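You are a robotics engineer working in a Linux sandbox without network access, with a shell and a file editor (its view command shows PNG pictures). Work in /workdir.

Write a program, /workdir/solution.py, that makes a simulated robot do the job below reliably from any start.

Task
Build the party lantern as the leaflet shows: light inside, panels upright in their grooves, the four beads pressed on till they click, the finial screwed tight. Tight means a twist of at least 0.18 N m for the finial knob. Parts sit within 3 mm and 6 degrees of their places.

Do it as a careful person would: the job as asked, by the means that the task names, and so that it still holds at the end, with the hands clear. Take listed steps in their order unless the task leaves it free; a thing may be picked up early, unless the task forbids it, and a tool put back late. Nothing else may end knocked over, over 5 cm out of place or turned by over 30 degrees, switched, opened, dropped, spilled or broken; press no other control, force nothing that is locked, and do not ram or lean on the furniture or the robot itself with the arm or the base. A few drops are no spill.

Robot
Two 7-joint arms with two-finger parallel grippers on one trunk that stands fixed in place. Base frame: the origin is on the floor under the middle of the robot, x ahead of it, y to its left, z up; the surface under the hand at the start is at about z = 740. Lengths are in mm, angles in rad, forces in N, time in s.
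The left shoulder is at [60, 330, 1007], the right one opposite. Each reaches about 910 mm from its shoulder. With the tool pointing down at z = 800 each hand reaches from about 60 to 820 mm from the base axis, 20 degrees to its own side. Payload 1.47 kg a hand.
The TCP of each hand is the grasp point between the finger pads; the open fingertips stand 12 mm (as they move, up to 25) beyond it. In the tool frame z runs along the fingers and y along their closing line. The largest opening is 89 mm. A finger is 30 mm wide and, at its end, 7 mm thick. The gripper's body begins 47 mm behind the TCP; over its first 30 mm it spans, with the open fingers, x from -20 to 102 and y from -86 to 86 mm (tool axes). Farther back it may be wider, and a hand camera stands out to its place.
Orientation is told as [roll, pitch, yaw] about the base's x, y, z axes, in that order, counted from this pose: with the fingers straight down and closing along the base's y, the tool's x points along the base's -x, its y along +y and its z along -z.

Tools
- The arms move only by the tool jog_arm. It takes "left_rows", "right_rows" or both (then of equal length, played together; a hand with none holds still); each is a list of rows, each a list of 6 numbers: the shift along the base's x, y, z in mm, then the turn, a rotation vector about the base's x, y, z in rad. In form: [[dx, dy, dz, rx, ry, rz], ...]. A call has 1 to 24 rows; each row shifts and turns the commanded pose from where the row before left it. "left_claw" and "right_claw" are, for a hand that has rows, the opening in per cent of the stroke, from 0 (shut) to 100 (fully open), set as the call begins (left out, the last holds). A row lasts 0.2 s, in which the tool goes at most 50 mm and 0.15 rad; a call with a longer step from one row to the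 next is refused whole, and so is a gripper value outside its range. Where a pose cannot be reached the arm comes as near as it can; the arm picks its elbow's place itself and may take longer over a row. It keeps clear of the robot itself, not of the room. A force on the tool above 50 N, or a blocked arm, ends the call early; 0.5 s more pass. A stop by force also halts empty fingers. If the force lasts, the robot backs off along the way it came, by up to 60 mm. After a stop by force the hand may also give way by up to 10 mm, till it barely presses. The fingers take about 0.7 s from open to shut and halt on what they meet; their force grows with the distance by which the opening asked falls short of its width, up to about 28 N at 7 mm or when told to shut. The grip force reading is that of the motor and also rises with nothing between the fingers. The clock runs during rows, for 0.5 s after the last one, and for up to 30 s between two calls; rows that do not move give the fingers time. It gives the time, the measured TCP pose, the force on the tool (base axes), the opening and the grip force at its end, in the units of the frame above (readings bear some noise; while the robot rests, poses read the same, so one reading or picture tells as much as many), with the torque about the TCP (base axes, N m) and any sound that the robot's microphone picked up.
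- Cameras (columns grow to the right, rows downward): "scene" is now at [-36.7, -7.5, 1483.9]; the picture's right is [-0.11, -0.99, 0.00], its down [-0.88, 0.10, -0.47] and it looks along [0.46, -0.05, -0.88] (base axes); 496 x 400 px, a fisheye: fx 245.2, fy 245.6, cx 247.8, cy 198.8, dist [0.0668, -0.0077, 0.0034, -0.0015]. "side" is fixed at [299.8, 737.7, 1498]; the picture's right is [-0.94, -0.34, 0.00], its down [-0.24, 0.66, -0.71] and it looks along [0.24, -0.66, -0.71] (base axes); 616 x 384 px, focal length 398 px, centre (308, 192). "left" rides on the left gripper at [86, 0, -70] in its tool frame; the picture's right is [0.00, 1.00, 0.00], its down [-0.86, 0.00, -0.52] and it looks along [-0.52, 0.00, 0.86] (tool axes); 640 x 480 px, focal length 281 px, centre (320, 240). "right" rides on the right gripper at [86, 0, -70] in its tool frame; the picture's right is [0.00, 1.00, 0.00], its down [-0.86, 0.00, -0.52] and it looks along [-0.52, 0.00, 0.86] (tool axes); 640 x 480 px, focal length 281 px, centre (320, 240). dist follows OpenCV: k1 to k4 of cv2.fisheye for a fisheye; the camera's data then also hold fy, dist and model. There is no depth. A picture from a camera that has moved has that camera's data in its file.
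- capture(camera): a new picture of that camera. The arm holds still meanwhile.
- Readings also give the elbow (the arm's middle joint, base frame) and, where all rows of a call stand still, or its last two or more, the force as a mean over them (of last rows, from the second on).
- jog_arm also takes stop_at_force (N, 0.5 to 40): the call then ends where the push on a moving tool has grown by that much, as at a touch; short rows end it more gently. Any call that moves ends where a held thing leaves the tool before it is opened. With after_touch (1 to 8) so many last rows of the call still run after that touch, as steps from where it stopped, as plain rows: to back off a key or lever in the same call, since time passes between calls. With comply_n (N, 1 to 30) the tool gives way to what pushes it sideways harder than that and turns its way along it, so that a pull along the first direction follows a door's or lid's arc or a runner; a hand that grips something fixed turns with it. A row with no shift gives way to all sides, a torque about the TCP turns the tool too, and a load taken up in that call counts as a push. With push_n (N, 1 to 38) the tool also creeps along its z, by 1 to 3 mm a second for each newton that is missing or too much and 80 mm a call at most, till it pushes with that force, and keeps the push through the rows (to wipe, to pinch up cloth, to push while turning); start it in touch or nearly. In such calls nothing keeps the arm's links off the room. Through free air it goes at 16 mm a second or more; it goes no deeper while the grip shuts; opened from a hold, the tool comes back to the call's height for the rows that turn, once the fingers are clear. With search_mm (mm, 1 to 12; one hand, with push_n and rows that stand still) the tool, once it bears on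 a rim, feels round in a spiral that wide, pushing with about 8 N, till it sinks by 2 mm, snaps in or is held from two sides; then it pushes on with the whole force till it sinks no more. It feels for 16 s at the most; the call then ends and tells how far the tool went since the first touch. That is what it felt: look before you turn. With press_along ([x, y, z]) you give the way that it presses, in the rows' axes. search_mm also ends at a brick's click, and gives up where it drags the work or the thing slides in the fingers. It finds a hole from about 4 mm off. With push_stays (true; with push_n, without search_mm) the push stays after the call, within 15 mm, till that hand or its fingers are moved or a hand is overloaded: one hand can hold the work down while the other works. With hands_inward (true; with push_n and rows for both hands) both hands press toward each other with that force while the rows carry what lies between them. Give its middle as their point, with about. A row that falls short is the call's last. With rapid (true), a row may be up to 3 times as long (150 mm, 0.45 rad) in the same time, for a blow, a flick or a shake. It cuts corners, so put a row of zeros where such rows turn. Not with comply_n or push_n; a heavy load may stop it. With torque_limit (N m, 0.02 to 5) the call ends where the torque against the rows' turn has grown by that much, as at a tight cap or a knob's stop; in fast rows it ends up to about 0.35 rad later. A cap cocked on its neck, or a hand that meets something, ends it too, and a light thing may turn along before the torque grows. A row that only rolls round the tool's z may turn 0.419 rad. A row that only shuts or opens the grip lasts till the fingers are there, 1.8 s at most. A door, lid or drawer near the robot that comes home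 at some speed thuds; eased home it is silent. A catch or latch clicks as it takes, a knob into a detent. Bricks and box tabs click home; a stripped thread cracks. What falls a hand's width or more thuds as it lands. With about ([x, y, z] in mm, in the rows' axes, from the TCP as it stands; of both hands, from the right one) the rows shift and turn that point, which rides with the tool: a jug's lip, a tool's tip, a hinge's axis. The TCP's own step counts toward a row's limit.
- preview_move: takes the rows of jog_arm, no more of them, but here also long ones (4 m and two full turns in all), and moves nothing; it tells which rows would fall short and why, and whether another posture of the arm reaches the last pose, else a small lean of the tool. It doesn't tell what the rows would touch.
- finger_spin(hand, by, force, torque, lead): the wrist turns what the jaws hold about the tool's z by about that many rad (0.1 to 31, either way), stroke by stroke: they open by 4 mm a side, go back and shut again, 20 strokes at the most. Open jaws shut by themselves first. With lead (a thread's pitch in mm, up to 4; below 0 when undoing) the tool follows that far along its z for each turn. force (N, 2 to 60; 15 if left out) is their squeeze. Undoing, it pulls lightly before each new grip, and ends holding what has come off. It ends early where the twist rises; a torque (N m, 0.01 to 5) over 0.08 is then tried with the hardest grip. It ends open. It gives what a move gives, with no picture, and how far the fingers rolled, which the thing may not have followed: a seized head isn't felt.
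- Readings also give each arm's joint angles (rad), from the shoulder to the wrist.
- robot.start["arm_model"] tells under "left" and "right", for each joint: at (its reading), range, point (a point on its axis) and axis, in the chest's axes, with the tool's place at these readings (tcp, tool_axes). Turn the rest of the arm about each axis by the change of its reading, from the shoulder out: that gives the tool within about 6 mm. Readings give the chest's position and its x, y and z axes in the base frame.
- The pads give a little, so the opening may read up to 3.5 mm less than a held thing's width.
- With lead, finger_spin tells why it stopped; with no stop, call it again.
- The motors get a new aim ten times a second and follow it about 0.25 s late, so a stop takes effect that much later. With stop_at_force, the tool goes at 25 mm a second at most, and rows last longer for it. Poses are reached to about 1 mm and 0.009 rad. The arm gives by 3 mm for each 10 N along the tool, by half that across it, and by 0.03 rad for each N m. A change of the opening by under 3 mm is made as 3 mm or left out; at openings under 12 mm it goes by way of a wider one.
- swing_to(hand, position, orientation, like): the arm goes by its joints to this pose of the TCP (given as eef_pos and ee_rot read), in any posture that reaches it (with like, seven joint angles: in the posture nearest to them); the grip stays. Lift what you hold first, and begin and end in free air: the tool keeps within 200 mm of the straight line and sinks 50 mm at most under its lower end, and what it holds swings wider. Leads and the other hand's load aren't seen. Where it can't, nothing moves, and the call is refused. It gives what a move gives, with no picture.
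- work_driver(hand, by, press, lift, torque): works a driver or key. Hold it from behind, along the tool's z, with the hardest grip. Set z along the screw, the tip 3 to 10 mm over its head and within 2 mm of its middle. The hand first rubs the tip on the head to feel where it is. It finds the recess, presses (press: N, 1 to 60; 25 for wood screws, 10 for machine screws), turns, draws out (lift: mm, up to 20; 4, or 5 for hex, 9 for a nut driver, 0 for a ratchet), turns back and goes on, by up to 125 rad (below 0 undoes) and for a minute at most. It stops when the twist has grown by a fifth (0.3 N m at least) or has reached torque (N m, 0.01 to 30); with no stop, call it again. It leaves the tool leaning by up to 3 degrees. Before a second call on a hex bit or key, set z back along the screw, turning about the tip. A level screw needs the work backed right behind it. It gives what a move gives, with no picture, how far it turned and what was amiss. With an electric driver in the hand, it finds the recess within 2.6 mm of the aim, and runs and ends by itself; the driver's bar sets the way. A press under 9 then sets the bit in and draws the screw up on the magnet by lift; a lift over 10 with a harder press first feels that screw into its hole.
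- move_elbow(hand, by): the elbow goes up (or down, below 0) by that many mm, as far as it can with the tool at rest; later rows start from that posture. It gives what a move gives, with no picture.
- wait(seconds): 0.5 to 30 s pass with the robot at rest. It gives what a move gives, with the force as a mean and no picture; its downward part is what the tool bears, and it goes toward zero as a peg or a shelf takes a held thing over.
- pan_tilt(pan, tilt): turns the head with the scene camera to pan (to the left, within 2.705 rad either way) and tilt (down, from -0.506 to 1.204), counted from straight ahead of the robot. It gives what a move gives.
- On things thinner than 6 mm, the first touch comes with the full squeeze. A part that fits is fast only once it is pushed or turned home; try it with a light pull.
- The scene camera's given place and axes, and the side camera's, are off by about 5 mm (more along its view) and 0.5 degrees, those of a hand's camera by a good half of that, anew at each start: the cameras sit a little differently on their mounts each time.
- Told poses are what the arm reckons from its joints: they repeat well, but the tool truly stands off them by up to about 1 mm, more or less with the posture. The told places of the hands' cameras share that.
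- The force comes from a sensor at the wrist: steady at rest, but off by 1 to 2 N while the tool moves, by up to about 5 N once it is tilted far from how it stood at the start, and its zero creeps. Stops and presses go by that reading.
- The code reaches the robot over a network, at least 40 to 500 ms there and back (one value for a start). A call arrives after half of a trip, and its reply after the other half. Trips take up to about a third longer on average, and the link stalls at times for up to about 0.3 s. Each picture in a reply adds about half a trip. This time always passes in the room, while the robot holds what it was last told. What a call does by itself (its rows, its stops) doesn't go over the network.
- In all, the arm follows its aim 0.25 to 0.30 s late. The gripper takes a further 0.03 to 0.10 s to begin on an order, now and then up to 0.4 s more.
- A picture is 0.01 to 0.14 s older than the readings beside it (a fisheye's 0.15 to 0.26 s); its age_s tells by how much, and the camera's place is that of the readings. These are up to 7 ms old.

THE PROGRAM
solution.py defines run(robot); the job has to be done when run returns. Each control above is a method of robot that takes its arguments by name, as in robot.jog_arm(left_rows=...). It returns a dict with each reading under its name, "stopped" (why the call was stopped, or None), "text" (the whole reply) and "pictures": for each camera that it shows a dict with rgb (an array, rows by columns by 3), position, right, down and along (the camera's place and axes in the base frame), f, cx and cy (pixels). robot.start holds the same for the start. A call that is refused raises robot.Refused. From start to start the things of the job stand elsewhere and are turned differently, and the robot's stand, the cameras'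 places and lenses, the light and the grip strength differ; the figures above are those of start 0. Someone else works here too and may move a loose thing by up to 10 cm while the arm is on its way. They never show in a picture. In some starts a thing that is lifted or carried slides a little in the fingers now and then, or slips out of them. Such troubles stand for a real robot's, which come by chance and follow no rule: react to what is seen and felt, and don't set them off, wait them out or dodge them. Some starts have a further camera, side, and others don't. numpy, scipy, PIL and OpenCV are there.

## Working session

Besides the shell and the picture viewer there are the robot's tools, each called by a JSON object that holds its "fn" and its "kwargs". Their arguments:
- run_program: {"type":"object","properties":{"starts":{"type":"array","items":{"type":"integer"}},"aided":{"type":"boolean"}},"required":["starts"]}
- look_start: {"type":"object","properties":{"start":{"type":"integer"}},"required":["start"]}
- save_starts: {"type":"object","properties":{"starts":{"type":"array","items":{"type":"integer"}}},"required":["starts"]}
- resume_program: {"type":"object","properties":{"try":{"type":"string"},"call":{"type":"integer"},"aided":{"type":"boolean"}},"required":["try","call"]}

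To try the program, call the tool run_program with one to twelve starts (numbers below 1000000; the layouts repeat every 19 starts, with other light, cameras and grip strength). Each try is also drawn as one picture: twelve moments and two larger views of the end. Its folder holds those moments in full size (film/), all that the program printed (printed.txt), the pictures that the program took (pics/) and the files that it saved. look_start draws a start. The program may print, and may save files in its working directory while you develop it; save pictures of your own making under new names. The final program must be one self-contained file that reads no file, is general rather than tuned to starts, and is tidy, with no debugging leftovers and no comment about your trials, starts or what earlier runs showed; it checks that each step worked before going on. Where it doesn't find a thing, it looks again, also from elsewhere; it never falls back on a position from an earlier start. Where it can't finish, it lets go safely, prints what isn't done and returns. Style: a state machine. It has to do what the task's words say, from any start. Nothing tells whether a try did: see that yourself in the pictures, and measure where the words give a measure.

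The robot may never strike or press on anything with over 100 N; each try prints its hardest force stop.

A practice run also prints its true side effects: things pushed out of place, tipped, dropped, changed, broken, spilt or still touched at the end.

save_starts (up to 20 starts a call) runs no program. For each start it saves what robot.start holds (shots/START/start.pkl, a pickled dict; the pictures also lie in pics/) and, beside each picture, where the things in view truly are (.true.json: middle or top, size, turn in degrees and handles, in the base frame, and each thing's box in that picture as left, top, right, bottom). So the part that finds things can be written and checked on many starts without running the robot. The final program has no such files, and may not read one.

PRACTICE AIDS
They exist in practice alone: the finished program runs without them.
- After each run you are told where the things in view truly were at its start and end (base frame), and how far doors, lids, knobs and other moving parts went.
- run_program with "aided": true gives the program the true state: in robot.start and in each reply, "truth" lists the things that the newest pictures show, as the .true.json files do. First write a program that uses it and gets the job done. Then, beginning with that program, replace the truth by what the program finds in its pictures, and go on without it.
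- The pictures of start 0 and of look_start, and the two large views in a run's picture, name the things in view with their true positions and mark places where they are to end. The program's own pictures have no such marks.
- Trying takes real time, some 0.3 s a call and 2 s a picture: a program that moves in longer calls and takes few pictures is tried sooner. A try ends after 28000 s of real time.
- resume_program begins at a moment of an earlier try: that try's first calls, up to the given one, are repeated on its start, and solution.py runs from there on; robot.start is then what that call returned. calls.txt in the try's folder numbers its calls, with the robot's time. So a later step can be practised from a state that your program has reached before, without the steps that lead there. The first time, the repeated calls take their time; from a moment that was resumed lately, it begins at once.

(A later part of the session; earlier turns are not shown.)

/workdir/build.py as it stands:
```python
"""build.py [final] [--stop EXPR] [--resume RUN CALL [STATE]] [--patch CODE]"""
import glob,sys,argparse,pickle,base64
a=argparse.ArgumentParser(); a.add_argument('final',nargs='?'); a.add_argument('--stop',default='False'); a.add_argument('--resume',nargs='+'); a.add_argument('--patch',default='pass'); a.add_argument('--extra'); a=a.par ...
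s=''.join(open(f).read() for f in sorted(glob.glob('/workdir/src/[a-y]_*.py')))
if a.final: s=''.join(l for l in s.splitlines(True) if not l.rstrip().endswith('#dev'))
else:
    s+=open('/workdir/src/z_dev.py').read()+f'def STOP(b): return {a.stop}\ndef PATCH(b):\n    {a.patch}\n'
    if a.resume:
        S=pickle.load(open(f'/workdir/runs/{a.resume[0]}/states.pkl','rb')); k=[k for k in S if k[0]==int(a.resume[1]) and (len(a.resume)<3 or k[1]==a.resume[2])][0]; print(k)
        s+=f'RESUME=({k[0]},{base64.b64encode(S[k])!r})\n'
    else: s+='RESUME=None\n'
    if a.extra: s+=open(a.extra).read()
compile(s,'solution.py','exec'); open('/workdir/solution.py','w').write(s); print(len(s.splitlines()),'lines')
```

```bash
cd /workdir && cat t16.py; cat lib.py | head -80; python3 lg.py '017_start*' -g 'TROUBLE' -w 150 | head -40
```

```text
"""held panels/posts of a batch, fitted from the pose at the grasp"""
from lib import *
import glob,re
for d in sorted(glob.glob('runs/'+sys.argv[1])):
    r=Run(d[5:]); L=open(d+'/log.txt').read().split('\n'); n=0; cases=[]; cur=None
    for l in L:
        m=re.match(r'(\d+) ',l)
        if m: n=int(m[1])
        m=re.match(r'== (\w+) call (\d+) clock \d+ real \d+ cpu \d+ (.*) (\d+) tries',l)
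        if m and m[1]=='grasp': cur=dict(kind=m[3],g=int(m[2]),ns=[],low=[],old=[]); cases.append(cur)
        if re.match(r'\s+held ',l): cur['ns'].append(n)
        m=re.match(r'\s+(held|slid) \(([-\d.]+),[-\d.]+,([-\d.]+)',l)
        if m: cur['z']=float(m[3])
        m=re.match(r'\s+lowered (\S+)',l)
        if m: cur['low'].append(float(m[1]))
    for c in cases:
        if c['kind'] not in sys.argv[2] or not c['low']: continue
        b=r.state(c['ns'][0],'carry'); kind=b.thing.kind; held=inverse(b.plan.hold.tool); out=[]; flag=False
        true=c['z']+c['low'][-1]
        for n in c['ns']:
            b.scene.base=r.state(n+3).scene.base if n>c['ns'][0] else b.scene.base
            p=r.pic(n,b); f=b.scene.fit_held(kind,held,p); h=inverse(p.tool)@f.pose
            out.append('(%.1f,%.1f t%.1f s%.2f l%.2f)'%(h[0,3],h[2,3],math.degrees(gap_between(h,held)[1]),f.support,f.level_support)); flag|=abs(h[2,3]-true)>2.5
        if flag or '-v' in sys.argv: print(d[9:],c['ns'],'plan(%.0f,%.0f)'%(held[0,3],held[2,3]),'true z %.1f'%true,*out[:4])
"""development: loads the sources as one module"""
import glob as _g, pickle, json, time, sys
for _f in sorted(_g.glob('/workdir/src/[a-y]_*.py')): exec(compile(open(_f).read(),_f,'exec'))
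note=lambda *a:None
np.set_printoptions(suppress=True,linewidth=200,precision=2)
from mont import mont
def told_camera(p): 
    u,_,v=np.linalg.svd(np.c_[p['right'],p['down'],p['along']]); return pose(p['position'],u@v)
def told_tool(d,h): return pose(d[h+'_eef_pos'],Rotation.from_euler('xyz',d[h+'_ee_rot']).as_matrix()@DOWN)
def load_log(path):
    L=pickle.load(open(path,'rb')); out=[]; M={}
    for n,h,p,d in L: M.setdefault(h,[]).append(inverse(told_tool(d,h))@told_camera(p))
    M={h:pose(np.mean([m[:3,3] for m in ms],0),Rotation.from_matrix([m[:3,:3] for m in ms]).mean().as_matrix()) for h,ms in M.items()}
    for n,h,p,d in L:
        q=Picture(p,told_camera(p)@inverse(M[h]),M[h],d[h+'_opening']); q.name=n; q.side=h; q.d=d; out.append(q)
    return out
def truth(s):
    T={}
    for t in json.load(open(f'/workdir/shots/{s%19}/pics/000_scene.true.json'))['things']: T.setdefault(t['name'],[]).append(t)
    return T
def project(pic,pts): return pic.pixels(apply(inverse(pic.camera),np.atleast_2d(pts)))
def brief(p): return '(%.1f,%.1f,%.1f y%.1f t%.1f)'%(*p[:3,3],math.degrees(yaw_of(p)),math.degrees(tilt_of(p)))
def draw(pic,items,scale=3,crop=None,gamma=0.7,size=None,text=None):
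    """items: (shape,pose[,others])"""
    ms=[Match(pic,it[0],it[1],(list(it[2]) if len(it)>2 else [])+([] if it[0] is FINGER else pic.hand()),2) for it in items]
    if crop is None:
        u=np.vstack([project(pic,apply(it[1],it[0].corners)) for it in items]); lo=np.maximum(u.min(0)-15,0); hi=np.minimum(u.max(0)+15,pic.size)
        if (hi-lo).min()<5: lo,hi=np.zeros(2),pic.size
        crop=[int(lo[0]),int(lo[1]),int(hi[0]),int(hi[1])]
    im=pic.rgb[crop[1]:crop[3],crop[0]:crop[2]]
    if size: scale=size/max(im.shape[:2])
    im=cv2.resize((255*(im/255)**gamma).astype('u1'),None,fx=scale,fy=scale,interpolation=cv2.INTER_CUBIC)
    for m in ms:
        for f,n,o,w in zip(m.found,m.normals,m.off,m.weights):
            q=((f-o*n-crop[:2]+.5)*scale-.5)*8
            cv2.circle(im,(int(q[0]),int(q[1])),9 if scale>1.5 else 5,(0,255,255) if abs(o)<1 and w>.15 else (255,0,255),-1,cv2.LINE_AA,3)
    im=np.ascontiguousarray(im[::-1,::-1])
    if text: cv2.putText(im,text,(2,12),0,.45,(255,255,0),1)
    return im
import re as _re, io as _io
from PIL import Image as _Im
class Run:
    """a try's saved states and pictures"""
    def __init__(s,name):
        s.dir=_g.glob(f'/workdir/runs/*{name}')[0]; s.S=pickle.load(open(s.dir+'/states.pkl','rb')); s.open={}; o={'left':88.7,'right':88.7}
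        for l in open(s.dir+'/log.txt'):
            m=_re.match(r'(\d+) (?:jog_arm |finger_spin hand=)(left|right).* o([\d.]+) j7',l)
            if m: o[m[2]]=float(m[3])
            m=_re.match(r'(\d+) capture camera=(left|right)',l)
            if m: s.open[int(m[1])]=(m[2],o[m[2]])
    def state(s,n,name=None):
        k=[k for k in s.S if k[0]<=n and (name is None or k[1]==name)][-1]
        K={k.name:k for k in (BASE,LIGHT,POST,PANEL,FRAME,BEAD,LARGE_ROOF,SMALL_ROOF,FINIAL,STORE,LEAFLET)}
        SH={'s:'+n:k.shape for n,k in K.items()}; SH.update({'h:'+k.name:v for k,v in HOLDERS.items()})
        class U(pickle.Unpickler):
            def persistent_load(u,i): return globals()[i[2:]] if i[:2]=='c:' else K[i[2:]] if i[:2]=='k:' else SH.get(i)
        b=U(_io.BytesIO(s.S[k])).load(); built,b.scene.built,b.scene.lantern=b.scene.built,[],BASE.shape
        b.scene.built=built[:-1]
        for a in b.arms: a.__dict__.setdefault('wound',False); a.__dict__.setdefault('offset',np.zeros(3))
        if built: b.scene.add_to_lantern(built[-1])
        return b
    def pic(s,n,b=None,raw=False):
        side,op=s.open[n]; b=b or s.state(10**6); arm=[a for a in b.arms if a.side==side][0]
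        f=sorted((f for f in _g.glob(f'{s.dir}/pics/*.png') if '/000_' not in f),key=lambda f:int(f.split('/')[-1].split('_')[0]))[list(s.open).index(n)-len(s.open)]; assert side in f; shot=json.load(open(f[:-3]+'json')); shot['rgb']=np.array(_Im.open(f).convert('RGB'))
        arm.opening=op; p=arm.picture(shot); p.side=side; p.n=n
        if s.dir.split('/')[-1]<'012' and not raw: p.mount=s.mount(side)
        return p
    def mount(s,side):
        """old runs: measured anew"""
        import os
        f=f'{s.dir}/mount_{side}.npy'
        if not os.path.exists(f):
            ns=[n for n in s.open if s.open[n][0]==side][:3]; ps=[s.pic(n,raw=True) for n in ns]
            for p in ps: p.mount=MOUNT
            calibrate(ps,s.state(30).scene.base); np.save(f,ps[0].mount)
        return np.load(f)
    def pics(s,a,b):
        st=s.state(10**6); return [s.pic(n,st) for n in s.open if a<=n<=b]
# 017_start24
8  TROUBLE the views of the base don't agree
182  TROUBLE the light was not found
372  TROUBLE the panel stops 56 mm short of its place
718  TROUBLE the lantern is not in view
741  TROUBLE the lantern is not in view
# 017_start26
287  TROUBLE the left arm was stopped: stopped in row 9 (left hand): the held thing left the tool; the commanded pose is now the measured one
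# 017_start27
35  TROUBLE the light is not between the fingers
# 017_start33
# 017_start35
225  TROUBLE the right arm was stopped: stopped in row 6 (right hand): the held thing left the tool; the commanded pose is now the measured one
# 017_start36
# 017_start37
# 017_start39
224  TROUBLE the top frame is not between the fingers
# 017_start48
349  TROUBLE the right arm was stopped: stopped in row 24 (right hand): the held thing left the tool; the commanded pose is now the measured one
# 017_start49
274  TROUBLE the fingers met something beside the bead
# 017_start51
305  TROUBLE the fingers met something beside the bead
# 017_start53
```

```bash
cd /workdir && python3 build.py && python3 t16.py '017_*' panel -v | cut -c1-170 | head -120
```

```text
2176 lines
start24 [309, 312] plan(0,93) true z 94.7 (-1.3,93.4 t0.2 s0.95 l0.74) (-0.9,93.3 t0.2 s0.86 l0.69)
start24 [330, 333] plan(0,93) true z 92.7 (-0.6,92.6 t0.3 s0.69 l0.63) (-0.3,92.2 t0.1 s0.85 l0.78)
start24 [351, 355, 357, 376, 379, 382] plan(0,77) true z 90.5 (-0.3,77.1 t0.1 s0.84 l0.57) (-0.2,77.2 t0.1 s0.86 l0.65) (-0.2,77.1 t0.1 s0.86 l0.59) (1.1,113.4 t0.3 s0.75
start24 [414, 417] plan(20,93) true z 86.2 (16.6,89.9 t0.3 s0.92 l0.37) (27.7,91.3 t7.3 s0.81 l0.59)
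start24 [439, 442, 444] plan(0,77) true z 84.9 (-1.1,78.4 t0.2 s0.72 l0.66) (-0.8,77.3 t0.1 s0.74 l0.71) (-0.8,77.3 t0.1 s0.73 l0.69)
start26 [133, 137] plan(0,93) true z 94.6 (-0.9,93.6 t0.2 s0.83 l0.73) (-0.8,93.6 t0.2 s0.91 l0.70)
start26 [157, 160] plan(0,93) true z 92.6 (-0.2,92.4 t0.2 s0.85 l0.70) (-0.1,92.3 t0.1 s0.81 l0.69)
start26 [181, 185] plan(0,93) true z 92.6 (-0.7,92.3 t0.2 s0.81 l0.67) (-0.7,92.3 t0.2 s0.92 l0.71)
start26 [206, 209] plan(0,77) true z 80.9 (-0.1,76.6 t0.4 s0.87 l0.64) (0.8,78.1 t0.2 s0.69 l0.69)
start27 [147, 151] plan(0,93) true z 93.7 (0.3,93.0 t0.1 s0.93 l0.68) (0.2,93.2 t0.1 s0.93 l0.66)
start27 [169, 172] plan(0,93) true z 93.7 (-0.9,92.8 t0.2 s0.90 l0.72) (-0.6,92.6 t0.4 s0.86 l0.75)
start27 [192, 196] plan(0,77) true z 77.4 (-0.1,77.1 t0.1 s0.77 l0.60) (-0.4,77.6 t0.1 s0.86 l0.71)
start27 [213, 216] plan(0,77) true z 78.0 (-1.0,77.3 t0.1 s0.86 l0.69) (-0.9,77.2 t0.2 s0.72 l0.71)
start33 [134, 138] plan(0,93) true z 93.8 (-0.7,92.9 t0.2 s0.75 l0.70) (-0.7,93.1 t0.3 s0.91 l0.67)
start33 [157, 160] plan(0,93) true z 92.2 (-0.3,92.4 t0.2 s0.83 l0.75) (-0.1,92.3 t0.2 s0.78 l0.71)
start33 [179, 183] plan(0,93) true z 92.6 (0.6,92.5 t0.4 s0.85 l0.59) (0.9,92.7 t0.4 s0.93 l0.72)
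start33 [201, 204] plan(0,77) true z 77.8 (-0.5,78.7 t0.4 s0.72 l0.66) (-0.3,77.7 t0.2 s0.73 l0.68)
start35 [135, 138] plan(0,93) true z 92.6 (0.3,92.2 t0.1 s0.81 l0.75) (0.3,92.4 t0.3 s0.94 l0.78)
start35 [156, 159] plan(0,93) true z 93.5 (0.6,92.7 t0.2 s0.75 l0.56) (0.5,93.5 t0.2 s0.78 l0.75)
start35 [179, 183] plan(0,93) true z 92.8 (0.7,93.1 t0.1 s0.80 l0.73) (0.9,92.5 t0.1 s0.81 l0.66)
start35 [200, 203] plan(0,77) true z 77.0 (-0.5,78.1 t0.4 s0.70 l0.48) (-0.0,77.3 t0.4 s0.72 l0.66)
start36 [138, 141] plan(0,93) true z 99.3 (-1.1,92.3 t0.2 s0.87 l0.64) (-1.7,98.5 t0.4 s0.94 l0.62)
start36 [160, 163] plan(0,93) true z 93.1 (-0.3,92.6 t0.3 s0.86 l0.78) (-0.2,92.5 t0.1 s0.84 l0.74)
start36 [181, 185] plan(0,93) true z 93.8 (0.7,93.0 t0.2 s0.84 l0.72) (0.7,93.0 t0.2 s0.87 l0.75)
start36 [204, 207] plan(0,77) true z 78.4 (0.2,78.1 t0.3 s0.84 l0.73) (0.1,77.8 t0.3 s0.76 l0.67)
start37 [142, 145] plan(0,93) true z 93.5 (-0.7,93.1 t0.2 s0.90 l0.70) (-0.6,93.1 t0.1 s0.98 l0.74)
start37 [164, 167] plan(0,93) true z 93.4 (-1.0,92.8 t0.1 s0.90 l0.70) (-1.0,92.8 t0.2 s0.95 l0.79)
start37 [186, 190] plan(0,93) true z 104.2 (-0.1,92.7 t0.1 s0.93 l0.70) (-0.0,99.8 t0.2 s0.93 l0.73)
start37 [208, 211] plan(0,77) true z 78.2 (-0.5,78.2 t0.1 s0.87 l0.73) (-0.4,77.9 t0.1 s0.85 l0.72)
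start39 [138, 142] plan(0,93) true z 94.7 (0.5,93.3 t0.3 s0.73 l0.75) (0.5,93.4 t0.2 s0.81 l0.69)
start39 [162, 165] plan(0,93) true z 92.9 (-0.2,92.4 t0.4 s0.68 l0.70) (-0.2,92.2 t0.1 s0.82 l0.80)
start39 [182, 186] plan(0,93) true z 93.3 (-0.3,92.1 t0.2 s0.78 l0.72) (-0.2,92.3 t0.1 s0.80 l0.74)
start39 [205, 208] plan(0,77) true z 80.8 (-0.8,83.0 t1.8 s0.86 l0.69) (0.1,77.5 t0.3 s0.76 l0.65)
start48 [143, 146] plan(33,87) true z 88.0 (32.5,87.5 t0.3 s0.79 l0.71) (32.4,87.6 t0.2 s0.93 l0.77)
start48 [166, 169] plan(0,93) true z 94.3 (-0.6,93.3 t0.2 s0.83 l0.60) (-0.5,93.1 t0.3 s0.75 l0.69)
start48 [190, 194] plan(0,93) true z 92.7 (0.2,92.7 t0.1 s0.83 l0.63) (0.7,92.6 t0.2 s0.73 l0.69)
start48 [212, 215] plan(-12,75) true z 76.2 (-13.1,75.8 t0.2 s0.91 l0.68) (-13.1,76.0 t0.2 s0.78 l0.64)
start49 [134, 137] plan(0,93) true z 92.7 (0.1,92.5 t0.2 s0.86 l0.65) (0.5,92.6 t0.3 s0.93 l0.69)
start49 [156, 159] plan(0,93) true z 92.9 (0.8,92.4 t0.2 s0.83 l0.64) (0.8,92.5 t0.2 s0.86 l0.59)
start49 [178, 181] plan(0,93) true z 92.8 (0.2,93.1 t0.4 s0.78 l0.72) (0.3,93.1 t0.3 s0.91 l0.63)
start49 [199, 202] plan(0,77) true z 78.9 (-0.4,77.4 t0.2 s0.76 l0.71) (-0.4,77.9 t0.0 s0.79 l0.54)
start51 [134, 137] plan(0,93) true z 92.6 (0.5,92.6 t0.2 s0.98 l0.68) (0.4,92.8 t0.1 s0.98 l0.66)
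start51 [154, 157] plan(0,93) true z 93.0 (0.7,93.1 t0.3 s0.93 l0.69) (0.6,93.0 t0.0 s0.84 l0.77)
start51 [176, 180] plan(0,93) true z 92.7 (-0.7,92.3 t0.2 s0.90 l0.74) (-0.7,92.5 t0.2 s0.86 l0.67)
start51 [198, 201] plan(0,77) true z 82.7 (-1.5,84.6 t1.8 s0.88 l0.73) (0.1,77.6 t0.2 s0.72 l0.72)
start53 [132, 136] plan(0,93) true z 93.9 (-1.2,93.1 t0.3 s0.91 l0.70) (-1.0,93.2 t0.3 s0.86 l0.64)
start53 [155, 158] plan(0,93) true z 93.8 (-1.2,93.9 t0.5 s0.71 l0.70) (-1.1,93.5 t0.1 s0.84 l0.69)
start53 [175, 179] plan(0,93) true z 93.8 (-0.9,93.6 t0.3 s0.89 l0.73) (-0.6,93.7 t0.2 s0.93 l0.67)
start53 [198, 201, 203] plan(0,77) true z 79.7 (-0.9,77.6 t0.2 s0.90 l0.69) (-0.7,77.3 t0.1 s0.73 l0.72) (-0.7,77.3 t0.1 s0.71 l0.71)
```

```bash
cd /workdir && python3 lg.py 017_start24 346 452 -w 175 | cut -c1-175 | grep -v preview | head -170
```

```text
# 017_start24
346 L[0 0 -69.8 0 0 0]x5 saf=6 -> t587.0 [306.5 235.4 825.6] [-0.004 -0.002 -1.6] F[-0.5 0.5 0] T[-0.07 -0.08 0] o18.0
 track panel (306.2,236.2,748.7 y89.4 t0.0) 0.44 277 moved 0.48
348 L[0 0 0 0 0 0]x1 c0.00 -> t588.4 [307.9 235.0 825.9] [0.004 -0.002 -1.6] F[2.3 0.6 0.1] T[-0.1 -0.23 0.04] o3.6
349 L[0 0 28.0 0 0 0]x2 saf=20 -> t590.2 [306.5 235.1 853.5] [-0.003 -0.002 -1.6] F[-0.7 0.7 -0.2] T[-0.09 -0.11 -0.01] o3.6
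350 L[0 0 41.8 0 0 -0]x1 -> t591.0 [306.7 235.2 895.7] [-0.003 -0.002 -1.6] F[-0.9 0.8 0.2] T[-0.11 -0.12 -0.01] o3.6
 held (-0.2,0.3,77.0 y-0.0 t0.1) 0.76 0.42 294
== carry call 351 clock 591 real 2481 cpu 100 panel 10 tries 1
352 L[2.8 -200.2 100.1 -0.001 -0 -2.6]x24 -> t597.1 [308.8 34.8 995.7] [0 0 2.2] F[-0.5 1.1 -0.1] T[-0.17 -0.08 -0.01] o3.6
353 L[0.702 -50.0 0 -0 -0 -0.588]x6 -> t599.0 [309.4 -15.4 995.3] [0 0 1.6] F[-0.5 0.7 -0.2] T[-0.11 -0.08 -0.01] o3.6
354 L[0 0 -16.0 -0 0 -0]x1 saf=6 -> t600.3 [309.0 -15.0 979.9] [0 0 1.6] F[-0.4 0.7 0] T[-0.1 -0.07 -0.01] o3.6
== line_up call 354 clock 600 real 2516 cpu 100 panel 10 tries 1
 held (-0.3,-0.1,77.6 y-0.0 t0.2) 0.76 0.49 291
 slid (-3.1,-0.4,87.7 y0.2 t0.2) 0.94 0.56 238
 lantern (364.4,-14.5,748.3 y-0.2 t0.1) 0.79 882
 error [0.042 -2.8 10.6 0.243 0.693 1.9]
356 L[0 -2.8 10.6 0 0 0]x1 -> t601.9 [309.0 -17.6 989.7] [0 -0.002 1.6] F[-0.4 1.0 -0.6] T[-0.14 -0.06 -0.01] o3.6
 settled [0.15 -0.428 0.515 -2.0 0.006 -0.119]
 held (-3.1,-0.1,87.7 y0.0 t0.1) 0.82 0.57 204
 lantern (364.1,-14.4,748.2 y-0.2 t0.1) 0.77 827
 error [0.058 -0.152 0.048 0.466 0.793 1.8]
 settled [0.058 -0.152 0.048 0.466 0.793 1.8]
== enter call 357 clock 602 real 2527 cpu 101 panel 10 tries 1
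358 L[0 0 -24.0 0 0 0]x24 saf=3 -> t608.1 [309.2 -17.5 966.1] [0 -0.002 1.6] F[-0.6 0.6 -0.2] T[-0.09 -0.1 -0.01] o3.6
359 L[0 0 -15.0 0 0 0]x15 saf=3 -> t611.7 [309.3 -18.0 950.7] [0 -0.002 1.6] F[-0.6 0.7 -0.1] T[-0.1 -0.1 -0.01] o3.6
 crept [0 0] 94.56 [-0.6 0.7 -0.1] [-0.1 -0.1 -0.01]
== seat call 359 clock 612 real 2557 cpu 101 panel 10 tries 1
360 L[0 0 -97.1 0 0 0]x6 saf=6 -> t613.0 [309.7 -18.6 946.9] [0 0 1.6] F[-0.7 1.0 0.8] T[-0.11 -0.09 -0.01] o3.6 STOP stopped in row 1 (left hand): the force on the tool chang
 lowered 90.76 [-0.7 1.0 0.8]
361 L[0 0 -93.3 0 0 0]x6 saf=6 -> t614.2 [308.9 -18.2 946.5] [-0.004 0.004 1.6] F[-0.5 0.9 0.6] T[-0.15 -0.08 -0.01] o3.6 STOP stopped in row 1 (left hand): the force on the t
 lowered 90.35 [-0.5 0.9 0.6]
362 L[0 0 0 0 0 0]x2 push_n=10  search_mm=3 -> t631.5 [308.4 -16.2 943.2] [-0.007 0.012 1.6] F[0.4 1.4 5.7] T[-0.35 -0.11 0.03] o3.6 TEXT the left tool went since the first to
 searched 87.03 [0.4 1.4 5.7]
363 L[0 0 -89.5 0 0 0]x6 saf=6 -> t632.6 [308.0 -16.0 942.7] [-0.005 0.007 1.6] F[-0.8 1.1 -0.2] T[-0.06 -0.09 -0.02] o3.6 STOP stopped in row 1 (left hand): the force on the 
 lowered 86.54 [-0.8 1.1 -0.2]
364 L[0 0 0 0 0 0]x2 push_n=10  search_mm=3 -> t640.2 [308.0 -5.6 933.2] [-0.012 0.159 1.6] F[-0.5 0.5 0.1] T[-0.08 -0.07 0] o3.6 STOP stopped in row 2 (left hand): it sank an
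 searched 77.68 [-0.5 0.5 0.1]
365 L[0 0 -80.2 0 0 0]x5 saf=6 -> t641.3 [308.5 -5.6 932.9] [-0.012 0.157 1.6] F[-0.7 1.4 0.8] T[-0.11 -0.02 -0.01] o3.6 STOP stopped in row 1 (left hand): the force on the to
 lowered 77.36 [-0.7 1.4 0.8]
366 L[0 0 0 0 0 0]x2 push_n=10  search_mm=3 -> t657.8 [306.1 -2.7 926.0] [-0.028 0.234 1.5] F[-0.6 0.1 0.1] T[-0.11 -0.07 0.01] o3.6 STOP stopped in row 2 (left hand): it sank
 searched 71.57 [-0.6 0.1 0.1]
367 L[0 0 -74.1 0 0 0]x5 saf=6 -> t659.0 [306.3 -2.7 926.0] [-0.026 0.236 1.5] F[-1.1 0.6 1.0] T[-0.13 -0.01 -0.04] o3.6 STOP stopped in row 1 (left hand): the force on the to
 lowered 71.60 [-1.1 0.6 1.0]
368 L[0 0 0 0 0 0]x2 push_n=10  search_mm=3 -> t676.2 [303.9 0.3 922.1] [-0.039 0.26 1.5] F[-2.0 4.0 8.8] T[-0.36 0.01 -0.13] o3.6 TEXT the left tool went since the first touc
 searched 68.18 [-2.0 4.0 8.8]
369 L[0 0 -70.7 0 0 0]x5 saf=6 -> t677.4 [303.5 0.1 921.9] [-0.038 0.257 1.5] F[-0.8 0.6 1.5] T[-0.21 -0.04 -0.01] o3.6 STOP stopped in row 1 (left hand): the force on the too
 lowered 67.92 [-0.8 0.6 1.5]
370 L[0 0 0 0 0 0]x2 push_n=10  search_mm=3 -> t690.7 [306.4 3.7 909.8] [-0.056 0.36 1.5] F[0 0.2 0.8] T[-0.09 -0.04 0.02] o3.6 STOP stopped in row 2 (left hand): it sank and 
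 searched 58.33 [0 0.2 0.8]
371 L[0 0 -60.8 0 0 0]x5 saf=6 -> t691.8 [306.7 3.7 909.7] [-0.054 0.359 1.5] F[-0.6 0.7 1.1] T[-0.13 -0.04 0.01] o3.6 STOP stopped in row 1 (left hand): the force on the tool
 lowered 58.19 [-0.6 0.7 1.1]
372 L[0 0 0 0 0 0]x2 push_n=10  search_mm=3 -> t709.1 [312.1 5.9 906.9] [-0.051 0.389 1.4] F[-6.3 -4.6 9.5] T[-0.3 0.19 -0.26] o3.6 TEXT the left tool went since the first tou
 searched 56.25 [-6.3 -4.6 9.5]
 TROUBLE the panel stops 56 mm short of its place
== recover call 372 clock 709 real 3562 cpu 101 panel 10 tries 2
373 L[0 0 77.7 0 0 0]x2 saf=15 -> t712.9 [313.8 9.4 980.1] [-0.054 0.376 1.4] F[0 0.2 0] T[-0.01 -0.01 0.01] o3.6
== carry call 373 clock 713 real 3579 cpu 101 panel 10 tries 2
374 L[-4.6 -27.2 26.0 0.392 0.018 0.133]x8 -> t715.2 [308.6 -17.9 1005.5] [-0.007 -0.009 1.6] F[-0.3 0.4 -0.4] T[-0.06 -0.06 -0.01] o3.6
375 L[0 0 -16.0 -0 0 -0]x1 saf=6 -> t716.5 [309.3 -17.8 989.4] [-0.007 -0.009 1.6] F[-0.6 0.6 -0.3] T[-0.09 -0.09 -0.01] o3.6
== line_up call 375 clock 716 real 3590 cpu 101 panel 10 tries 2
 held (-3.2,-0.5,87.7 y0.0 t0.3) 0.64 0.26 241
 slid (8.4,-0.5,90.1 y-0.0 t10.3) 0.79 0.52 238
 lantern (361.6,-13.2,749.5 y1.2 t0.1) 0.19 840
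 find lantern (354.3,-5.2,748.1 y9.0 t0.0) 0.79 (341.1,23.4,750.8 y-15.3 t0.4) 0.18 (397.4,117.6,741.0 y-44.4 t0.1) 0.09 (369.0,21.4,749.9 y-36.7 t1.0) 0.16
 lantern (354.2,-5.2,748.1 y9.0 t0.0) 0.79 915
 error [-10.5 11.0 3.1 170.7 24.3 150.7]
== carry call 376 clock 716 real 3593 cpu 103 panel 10 tries 3
377 L[-8.2 -4.4 18.2 0.18 0.018 0.16]x5 -> t719.9 [301.0 -22.7 1007.8] [-0.008 -0.19 1.7] F[-0.7 0.3 -0.4] T[-0.04 -0.11 -0.03] o3.6
378 L[0 0 -16.0 0 -0 -0]x1 saf=6 -> t721.2 [300.4 -22.0 991.1] [-0.008 -0.192 1.7] F[-0.8 0.4 -0.4] T[-0.06 -0.12 -0.04] o3.6
== line_up call 378 clock 721 real 3605 cpu 103 panel 10 tries 3
 held (8.6,-0.7,88.6 y0.1 t10.6) 0.85 0.38 251
 slid (1.7,-0.5,112.9 y-0.2 t1.2) 0.78 0.66 166
 lantern (354.3,-5.3,748.5 y9.0 t0.0) 0.79 976
 error [1.0 -12.1 22.8 -170.3 -15.2 -11.2]
== carry call 379 clock 721 real 3608 cpu 104 panel 10 tries 4
380 L[-1.1 7.3 39.2 -0.158 -0.025 -0.003]x5 -> t723.9 [300.0 -15.1 1030.4] [-0.004 -0.033 1.7] F[-0.7 0.7 -0.4] T[-0.1 -0.1 -0.01] o3.6
381 L[0 0 -16.0 -0 -0 0]x1 saf=6 -> t725.2 [299.9 -15.1 1014.7] [-0.004 -0.033 1.7] F[-0.6 0.5 -0.5] T[-0.07 -0.11 -0.02] o3.6
== line_up call 381 clock 725 real 3618 cpu 104 panel 10 tries 4
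 held (1.6,-0.2,113.1 y-0.4 t1.2) 0.81 0.60 213
 lantern (354.4,-5.0,748.5 y9.0 t0.0) 0.78 828
 error [-0.474 -1.7 1.0 -12.5 3.6 -12.5]
383 L[0.001 -0.305 -0.001 -0.012 0 -0.012]x1 -> t727.0 [299.7 -14.9 1014.5] [0 -0.017 1.7] F[-0.7 0.6 -0.4] T[-0.09 -0.11 -0.02] o3.6
 settled [0.104 0.273 1.2 4.2 1.7 -5.0]
== enter call 383 clock 727 real 3625 cpu 104 panel 10 tries 4
384 L[0 0 -24.0 0 0 0]x24 saf=3 -> t732.5 [299.3 -14.8 990.2] [0 -0.017 1.7] F[-0.5 0.7 -0.5] T[-0.1 -0.09 -0.01] o3.6
385 L[0 0 -14.0 0 0 0]x14 saf=3 -> t736.0 [299.8 -15.2 976.8] [0 -0.017 1.7] F[-0.7 0.5 -0.4] T[-0.07 -0.12 -0.01] o3.6
 crept [0 0] 95.05 [-0.7 0.5 -0.4] [-0.07 -0.12 -0.01]
== seat call 385 clock 736 real 3651 cpu 104 panel 10 tries 4
386 L[0 0 -97.6 0 0 0]x6 saf=6 -> t737.9 [299.9 -15.3 954.5] [0 -0.016 1.7] F[-0.9 1.0 0.6] T[-0.05 -0.14 -0.01] o3.6 STOP stopped in row 1 (left hand): the force on the tool 
 lowered 72.75 [-0.9 1.0 0.6]
387 L[0 0 -75.3 0 0 0]x5 saf=6 -> t739.1 [300.0 -15.6 954.1] [0 -0.017 1.7] F[-0.9 0.8 0.1] T[-0.05 -0.13 -0.01] o3.6 STOP stopped in row 1 (left hand): the force on the tool 
 lowered 72.35 [-0.9 0.8 0.1]
388 L[0 0 0 0 0 0]x2 push_n=10  search_mm=3 -> t745.6 [303.3 -12.3 928.8] [0.002 0.011 1.7] F[-0.9 0.8 0.4] T[-0.13 -0.14 -0.01] o3.6 STOP stopped in row 2 (left hand): it san
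 searched 47.09 [-0.9 0.8 0.4]
389 L[0 0 -49.6 0 0 0]x5 saf=6 -> t746.6 [303.7 -12.6 928.8] [0.002 0.012 1.7] F[-0.6 0.7 0.6] T[-0.12 -0.11 -0.01] o3.6 STOP stopped in row 1 (left hand): the force on the to
 lowered 47.09 [-0.6 0.7 0.6]
390 L[0 0 0 0 0 0]x2 push_n=10  search_mm=3 -> t753.2 [302.6 -7.8 923.2] [-0.002 0.094 1.8] F[-0.6 0.8 0.7] T[-0.14 -0.1 0] o3.6 STOP stopped in row 2 (left hand): it sank and
 searched 42.11 [-0.6 0.8 0.7]
391 L[0 0 -44.6 0 0 0]x4 saf=6 -> t754.3 [302.9 -8.1 922.7] [-0.002 0.094 1.8] F[-0.8 0.9 0.5] T[-0.13 -0.08 -0.01] o3.6 STOP stopped in row 1 (left hand): the force on the to
 lowered 41.61 [-0.8 0.9 0.5]
392 L[0 0 0 0 0 0]x2 push_n=10  search_mm=3 -> t761.5 [301.5 -4.5 916.1] [-0.009 0.159 1.7] F[-0.2 0.4 0.2] T[-0.08 -0.08 -0.01] o3.6 STOP stopped in row 2 (left hand): it san
 searched 36.05 [-0.2 0.4 0.2]
393 L[0 0 -38.6 0 0 0]x4 saf=6 -> t762.6 [301.7 -4.5 916.1] [-0.009 0.157 1.7] F[-0.9 1.0 0.6] T[-0.13 -0.11 -0.01] o3.6 STOP stopped in row 1 (left hand): the force on the to
 lowered 36.01 [-0.9 1.0 0.6]
394 L[0 0 0 0 0 0]x2 push_n=10  search_mm=3 -> t777.8 [308.0 -23.8 859.1] [-0.014 0.01 1.7] F[0 -2.5 2.6] T[0.15 -0.08 -0.03] o3.6 TEXT the left tool went since the first touc
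 searched -22.60 [0 -2.5 2.6]
 lowered -22.60 [0 -2.5 2.6]
== release call 394 clock 778 real 4010 cpu 105 panel 10 tries 4
395 L[0 0 0 0 0 0]x1 c20.22 -> t779.4 [308.0 -23.8 858.9] [-0.014 0.008 1.7] F[-0.5 0.5 -0.5] T[-0.07 -0.08 -0.01] o18.0
396 L[0 0 55.0 0 0 0]x2 -> t780.4 [307.9 -21.7 912.2] [-0.014 0.021 1.7] F[-0.8 0.7 0.1] T[-0.09 -0.14 -0.02] o18.0
== check call 396 clock 780 real 4031 cpu 105 panel 10 tries 4
 lantern (354.1,-4.7,748.7 y9.6 t0.0) 0.24 1065
 find lantern (346.8,-2.1,748.1 y5.2 t0.1) 0.68 (366.8,17.8,752.6 y23.5 t1.6) 0.17 (314.4,74.0,747.4 y43.9 t1.1) 0.13 (349.9,25.6,751.7 y7.3 t1.2) 0.19
 lantern (346.8,-2.2,748.1 y5.2 t0.1) 0.68 1095
 checked (-0.0,-1.8,1.1 y-2.7 t1.0) 0.13 63
398 L[-30.1 11.1 47.1 -0.005 0.021 1.6]x16 c100.00 -> t785.6 [277.7 -9.8 959.0] [0.004 0.007 -2.9] F[-0.7 0.3 -0.1] T[-0.04 -0.12 -0.02] o88.8
 lantern (346.4,-2.6,748.1 y5.2 t0.1) 0.64 799
 checked (-0.0,-0.2,2.7 y0.1 t0.0) 0.06 137
== choose call 399 clock 786 real 4046 cpu 106 panel 10 tries 5
== inspect call 399 clock 786 real 4046 cpu 106 panel 10 tries 5
400 L[56.6 -7.9 -30.2 0 0 0.049]x4 c100.00 -> t787.6 [334.3 -18.6 929.0] [0.002 0.007 -2.9] F[-1.1 0.4 -0.3] T[-0.05 -0.18 -0.02] o88.8
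402 L[-20.1 -38.6 15.0 0 -0 -1.7]x16 c100.00 -> t791.7 [314.9 -57.5 944.0] [0 0.004 1.7] F[-0.8 0.4 -0.3] T[-0.05 -0.14 -0.01] o88.8
 inspected panel (307.9,-48.2,749.0 y100.4 t0.0) 0.61 0.47 headroom 0.00
== choose call 403 clock 792 real 4062 cpu 107 panel 10 tries 5
 plan panel left 6.90 lean 0.00 1.52 (304.3,-28.5,841.5 y100.4 t0.0) (290.0,12.5,860.7 y95.2 t0.1) ok
== approach call 405 clock 792 real 4100 cpu 119 panel 10 tries 5
406 L[-10.2 27.9 -48.6 0 0 0.024]x3 c20.22 -> t805.9 [304.4 -29.2 895.0] [-0.002 0.005 1.8] F[-1.0 0.6 -0.1] T[-0.09 -0.17 0] o17.6
 track panel (307.8,-48.5,749.0 y99.6 t0.0) 0.88 179 moved 0.35
== grasp call 407 clock 806 real 4104 cpu 119 panel 10 tries 6
408 L[0.159 -0.272 0 0 0 -0.015]x1 -> t807.0 [304.5 -28.9 894.8] [-0.002 0.005 1.7] F[-0.9 0.6 -0.2] T[-0.08 -0.14 -0.01] o17.6
409 L[0 0 -53.8 0 0 0]x5 saf=6 -> t810.2 [304.2 -29.1 841.1] [-0.002 0.005 1.7] F[-0.6 0.5 -0.2] T[-0.06 -0.11 0] o17.6
 track panel (308.7,-48.7,749.2 y99.5 t0.0) 0.67 192 moved 0.95
411 L[0 0 0 0 0 0]x1 c0.00 -> t811.5 [304.1 -29.5 841.4] [-0.002 0.005 1.7] F[-0.8 0.5 -0.1] T[-0.06 -0.13 -0.01] o3.6
412 L[0 0 28.0 0 0 0]x2 saf=20 -> t813.4 [304.8 -29.6 869.4] [-0.002 0.005 1.7] F[-0.8 0.5 -0.4] T[-0.06 -0.13 -0.01] o3.6
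413 L[0 0 25.8 0 -0 -0]x1 -> t814.2 [304.9 -29.6 894.9] [-0.002 0.005 1.7] F[-0.9 0.5 -0.8] T[-0.07 -0.15 -0.01] o3.6
 held (17.0,-0.1,91.7 y-0.2 t0.3) 0.86 0.07 210
 slid (16.5,-0.1,90.1 y-0.2 t0.3) 0.93 0.40 219
== carry call 414 clock 814 real 4140 cpu 119 panel 10 tries 6
415 L[-14.3 37.8 113.0 -0 -0 -0.076]x6 -> t817.0 [289.9 8.0 1008.7] [0 0.005 1.7] F[-0.8 0.4 -0.3] T[-0.05 -0.13 -0.02] o3.6
416 L[0 0 -16.0 -0 0 -0]x1 saf=6 -> t818.3 [290.0 8.0 992.2] [-0.002 0.005 1.7] F[-1.0 0.5 -0.4] T[-0.06 -0.16 -0.02] o3.6
== line_up call 416 clock 818 real 4158 cpu 119 panel 10 tries 6
 held (16.9,-0.4,88.4 y0.1 t0.1) 0.94 0.36 207
 lantern (347.0,-2.3,748.5 y5.1 t0.0) 0.79 848
 error [-0.098 1.3 -1.4 5.9 2.1 -3.9]
418 L[0 1.3 0 0 0 0]x1 -> t820.2 [290.1 9.1 992.3] [-0.002 0.005 1.7] F[-0.9 0.2 -0.5] T[-0.02 -0.15 -0.02] o3.6
 settled [-0.254 0.204 -1.3 4.8 2.5 -4.7]
== enter call 418 clock 820 real 4168 cpu 120 panel 10 tries 6
419 L[0 0 -24.0 0 0 0]x24 saf=3 -> t825.6 [290.4 9.2 968.4] [-0.002 0.005 1.7] F[-0.8 0.5 -0.3] T[-0.06 -0.13 -0.01] o3.6
420 L[0 0 -17.0 0 0 0]x17 saf=3 -> t829.7 [290.3 9.0 951.2] [-0.002 0.005 1.7] F[-0.7 0.3 -0.4] T[-0.03 -0.1 0] o3.6
 crept [0 0] 94.23 [-0.7 0.3 -0.4] [-0.03 -0.1 0]
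== seat call 420 clock 830 real 4211 cpu 120 panel 10 tries 6
421 L[0 0 -96.7 0 0 0]x6 saf=6 -> t834.6 [290.6 9.8 854.8] [-0.002 0.005 1.7] F[-0.7 0.4 -0.6] T[-0.05 -0.1 -0.01] o3.6
 lowered -2.17 [-0.7 0.4 -0.6]
== release call 421 clock 835 real 4249 cpu 120 panel 10 tries 6
422 L[0 0 0 0 0 0]x1 c20.22 -> t835.7 [290.6 9.8 854.8] [-0.002 0.005 1.7] F[-0.7 0.4 -0.3] T[-0.05 -0.1 -0.01] o18.0
423 L[0 0 55.0 0 0 0]x2 -> t836.8 [289.8 9.7 909.6] [-0.004 0.007 1.7] F[-0.8 0.2 -0.4] T[-0.04 -0.13 -0.02] o18.0
== check call 423 clock 837 real 4263 cpu 120 panel 10 tries 6
 lantern (346.9,-2.4,748.4 y5.4 t0.2) 0.75 1060
 checked (0.0,-0.4,-0.1 y0.2 t0.3) 0.95 147
== choose call 424 clock 837 real 4265 cpu 121 panel 9 tries 0
 plan panel left 0.36 lean 0.00 0.00 (488.6,237.5,825.5 y90.6 t0.0) (352.1,-57.4,844.8 y-174.6 t0.2) ok
== approach call 426 clock 837 real 4267 cpu 121 panel 9 tries 0
427 L[198.4 227.2 -14.3 -0 0 -0.08]x13 c20.22 -> t841.1 [489.5 236.7 896.3] [-0.002 0.002 1.6] F[-0.8 0 -0.1] T[-0.01 -0.14 -0.01] o18.0
 track panel (485.1,234.8,748.9 y90.4 t0.0) 0.84 146 moved 4.41
== choose call 428 clock 841 real 4277 cpu 121 panel 9 tries 1
 plan panel left 0.36 lean 0.00 0.00 (485.1,234.8,825.5 y90.4 t0.0) (352.1,-57.4,844.8 y-174.6 t0.2) ok
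== approach call 430 clock 841 real 4279 cpu 121 panel 9 tries 1
431 L[-3.5 -2.7 0.005 0 0 -0.003]x2 c20.22 -> t843.0 [485.1 233.9 895.6] [0 0.002 1.6] F[-0.8 0.3 -0.1] T[-0.04 -0.12 -0.01] o18.0
 track panel (485.1,235.1,749.0 y90.3 t0.0) 0.81 200 moved 0.24
== grasp call 432 clock 843 real 4283 cpu 121 panel 9 tries 2
```

```bash
cd /workdir && for r in runs/01[4-7]_start*; do awk -v r=${r#runs/} '/^== /{k=$0; sub(/.*cpu [0-9]+ /,"",k); sub(/ [0-9]+ tries.*/,"",k)} /^ +lowered/{l=$2} /^ +searched/{print r, k, l, "->", $2}' $r/log.txt; done | awk '{k=$1" "$2" "$3; if ($3 ~ /^[-0-9]/) k=$1" "$2; a[k]=a[k]" "$(NF-2)">"$NF} END{for(k in a) print k, a[k]}' | sort | cut -c1-200; python3 lg.py 017_start49 262 290 -w 170 | grep -v preview | cut -c1-170
```

```text
014_start28 panel  4.53>4.43 4.10>3.80 4.52>4.13 4.29>3.90
014_start30 light  4.72>4.42
014_start31 top frame  18.21>-0.81
017_start24 panel  90.35>87.03 86.54>77.68 77.36>71.57 71.60>68.18 67.92>58.33 58.19>56.25 72.35>47.09 47.09>42.11 41.61>36.05 36.01>-22.60
# 017_start49
262 L[0 0 55.0 0 0 0]x2 c35.96 -> t521.2 [561.5 50.0 979.0] [-0.007 -0.012 3.0] F[-0.4 0 -0.3] T[0.01 -0.06 0.01] o32.0
263 L[2.7 0 4.8 0 -0.027 0]x1 -> t522.3 [564.4 50.4 983.8] [-0.012 0.009 3.0] F[-0.3 -0.5 0.6] T[0.09 -0.03 0] o32.0
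== check call 263 clock 522 real 2412 cpu 50 bead 7 tries 3
 lantern (496.9,18.1,747.9 y-22.8 t0.0) 0.68 565
 checked (-0.6,-0.3,2.7 y-0.0 t0.1) 0.94 51
== choose call 264 clock 522 real 2416 cpu 50 bead 6 tries 0
== inspect call 264 clock 522 real 2416 cpu 50 bead 6 tries 0
265 L[-299.5 -57.9 -144.9 0.006 0.015 -0.498]x12 c100.00 -> t526.3 [265.2 -7.9 839.4] [-0.012 -0.005 2.5] F[0.1 -0.1 0.8] T[0.01 0.02 0.01] o88.8
267 L[20.4 3.0 0 0 0 -1.6]x14 c100.00 -> t530.5 [286.4 -5.1 839.1] [-0.012 -0.005 0.927] F[-0.4 0.1 0.4] T[-0.01 -0.05 0] o88.8
 inspected bead (277.0,-16.1,740.0 y2.0 t0.0) 0.88 0.86 headroom 0.00
== choose call 268 clock 530 real 2448 cpu 52 bead 6 tries 0
 plan bead left 2.11 lean 0.00 0.40 (269.4,-18.5,767.5 y17.0 t0.0) (466.4,82.2,910.1 y82.2 t0.0) ok
== approach call 270 clock 530 real 2466 cpu 53 bead 6 tries 0
271 L[-16.8 -14.4 -26.5 -0 -0 -0.631]x7 c35.96 -> t537.2 [268.7 -19.9 812.7] [-0.01 -0.005 0.299] F[-0.3 -0.1 0.4] T[0.02 -0.05 0.01] o31.6
 track bead (277.1,-16.0,740.0 y2.2 t0.0) 0.62 58 moved 0.21
== grasp call 272 clock 537 real 2478 cpu 53 bead 6 tries 1
273 L[0.15 0.153 -0 -0 -0 0]x1 -> t538.8 [268.6 -19.7 812.9] [-0.012 -0.005 0.3] F[-0.3 -0.1 0.3] T[0.01 -0.05 0.01] o31.6
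274 L[0 0 -45.0 0 0 0]x4 saf=6 -> t542.0 [268.9 -19.9 773.4] [-0.019 -0.01 0.299] F[-0.9 0.3 2.4] T[0 -0.06 -0.01] o31.6 STOP stopped in row 4 (left hand): the force on t
 TROUBLE the fingers met something beside the bead
== recover call 274 clock 542 real 2505 cpu 53 bead 6 tries 2
275 L[0 0 0 0 0 0]x1 c35.96 -> t543.0 [269.3 -19.9 773.6] [-0.016 -0.002 0.298] F[-0.1 0.1 0.9] T[0.01 -0.05 0.02] o31.6
276 L[0 0 70.0 0 0 0]x2 -> t544.3 [268.9 -19.1 842.7] [-0.016 -0.002 0.298] F[-0.4 0 0.4] T[0.01 -0.05 0] o31.6
== choose call 276 clock 544 real 2526 cpu 53 bead 6 tries 2
== inspect call 276 clock 544 real 2526 cpu 53 bead 6 tries 2
277 L[21.1 8.0 -4.6 0.015 0.015 0.017]x3 c100.00 -> t546.3 [290.4 -11.3 838.8] [0.003 0.009 0.311] F[-0.2 -0.1 0.3] T[0.02 -0.02 0] o88.4
279 L[-18.1 9.4 0 -0 -0 1.6]x14 c100.00 -> t550.5 [272.2 -1.9 838.3] [0.003 0.011 1.9] F[-0.2 0.2 0.5] T[-0.02 -0.02 0] o88.4
 inspected bead (277.2,-16.1,740.0 y5.5 t0.0) 0.86 0.85 headroom 0.00
== choose call 280 clock 550 real 2550 cpu 54 bead 6 tries 2
 plan bead left 2.20 lean 0.00 0.40 (269.3,-14.8,767.5 y170.5 t0.0) (462.7,96.5,910.1 y127.2 t0.0) ok
== approach call 282 clock 550 real 2559 cpu 56 bead 6 tries 2
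283 L[-3.6 -12.7 -26.5 0 0 1.1]x11 c35.96 -> t557.7 [268.9 -15.1 812.4] [0.005 0.009 3.0] F[0 -0.3 0.5] T[0.05 -0.01 0] o31.6
 track bead (276.8,-15.8,740.0 y5.1 t0.0) 0.74 57 moved 0.49
== grasp call 284 clock 558 real 2566 cpu 56 bead 6 tries 3
285 L[-0.336 0.357 0 0 0 -0]x1 -> t559.3 [268.5 -14.6 812.3] [0.005 0.009 3.0] F[-0.4 0 0.5] T[0.01 -0.05 0.01] o31.6
286 L[0 0 -45.0 0 0 0]x4 saf=6 -> t562.3 [268.2 -14.2 766.9] [0.004 0.009 3.0] F[-0.3 0 0.6] T[0 -0.04 0] o31.6
 track bead (277.0,-16.2,739.8 y3.5 t0.0) 0.80 68 moved 0.40
288 L[0 0 0 0 0 0]x1 c0.00 -> t564.3 [268.3 -14.3 767.2] [0.005 0.009 3.0] F[-0.4 0 0.7] T[0.01 -0.05 0] o18.0
289 L[0 0 28.0 0 0 0]x2 saf=20 -> t566.3 [268.0 -14.1 795.5] [0.005 0.009 3.0] F[-0.3 0 0.2] T[0.01 -0.04 0] o18.0
290 L[0 0 17.0 0 0 -0]x1 -> t567.4 [268.4 -15.0 812.4] [0.005 0.009 3.0] F[-0.3 0.1 0.3] T[0 -0.04 0] o18.0
```

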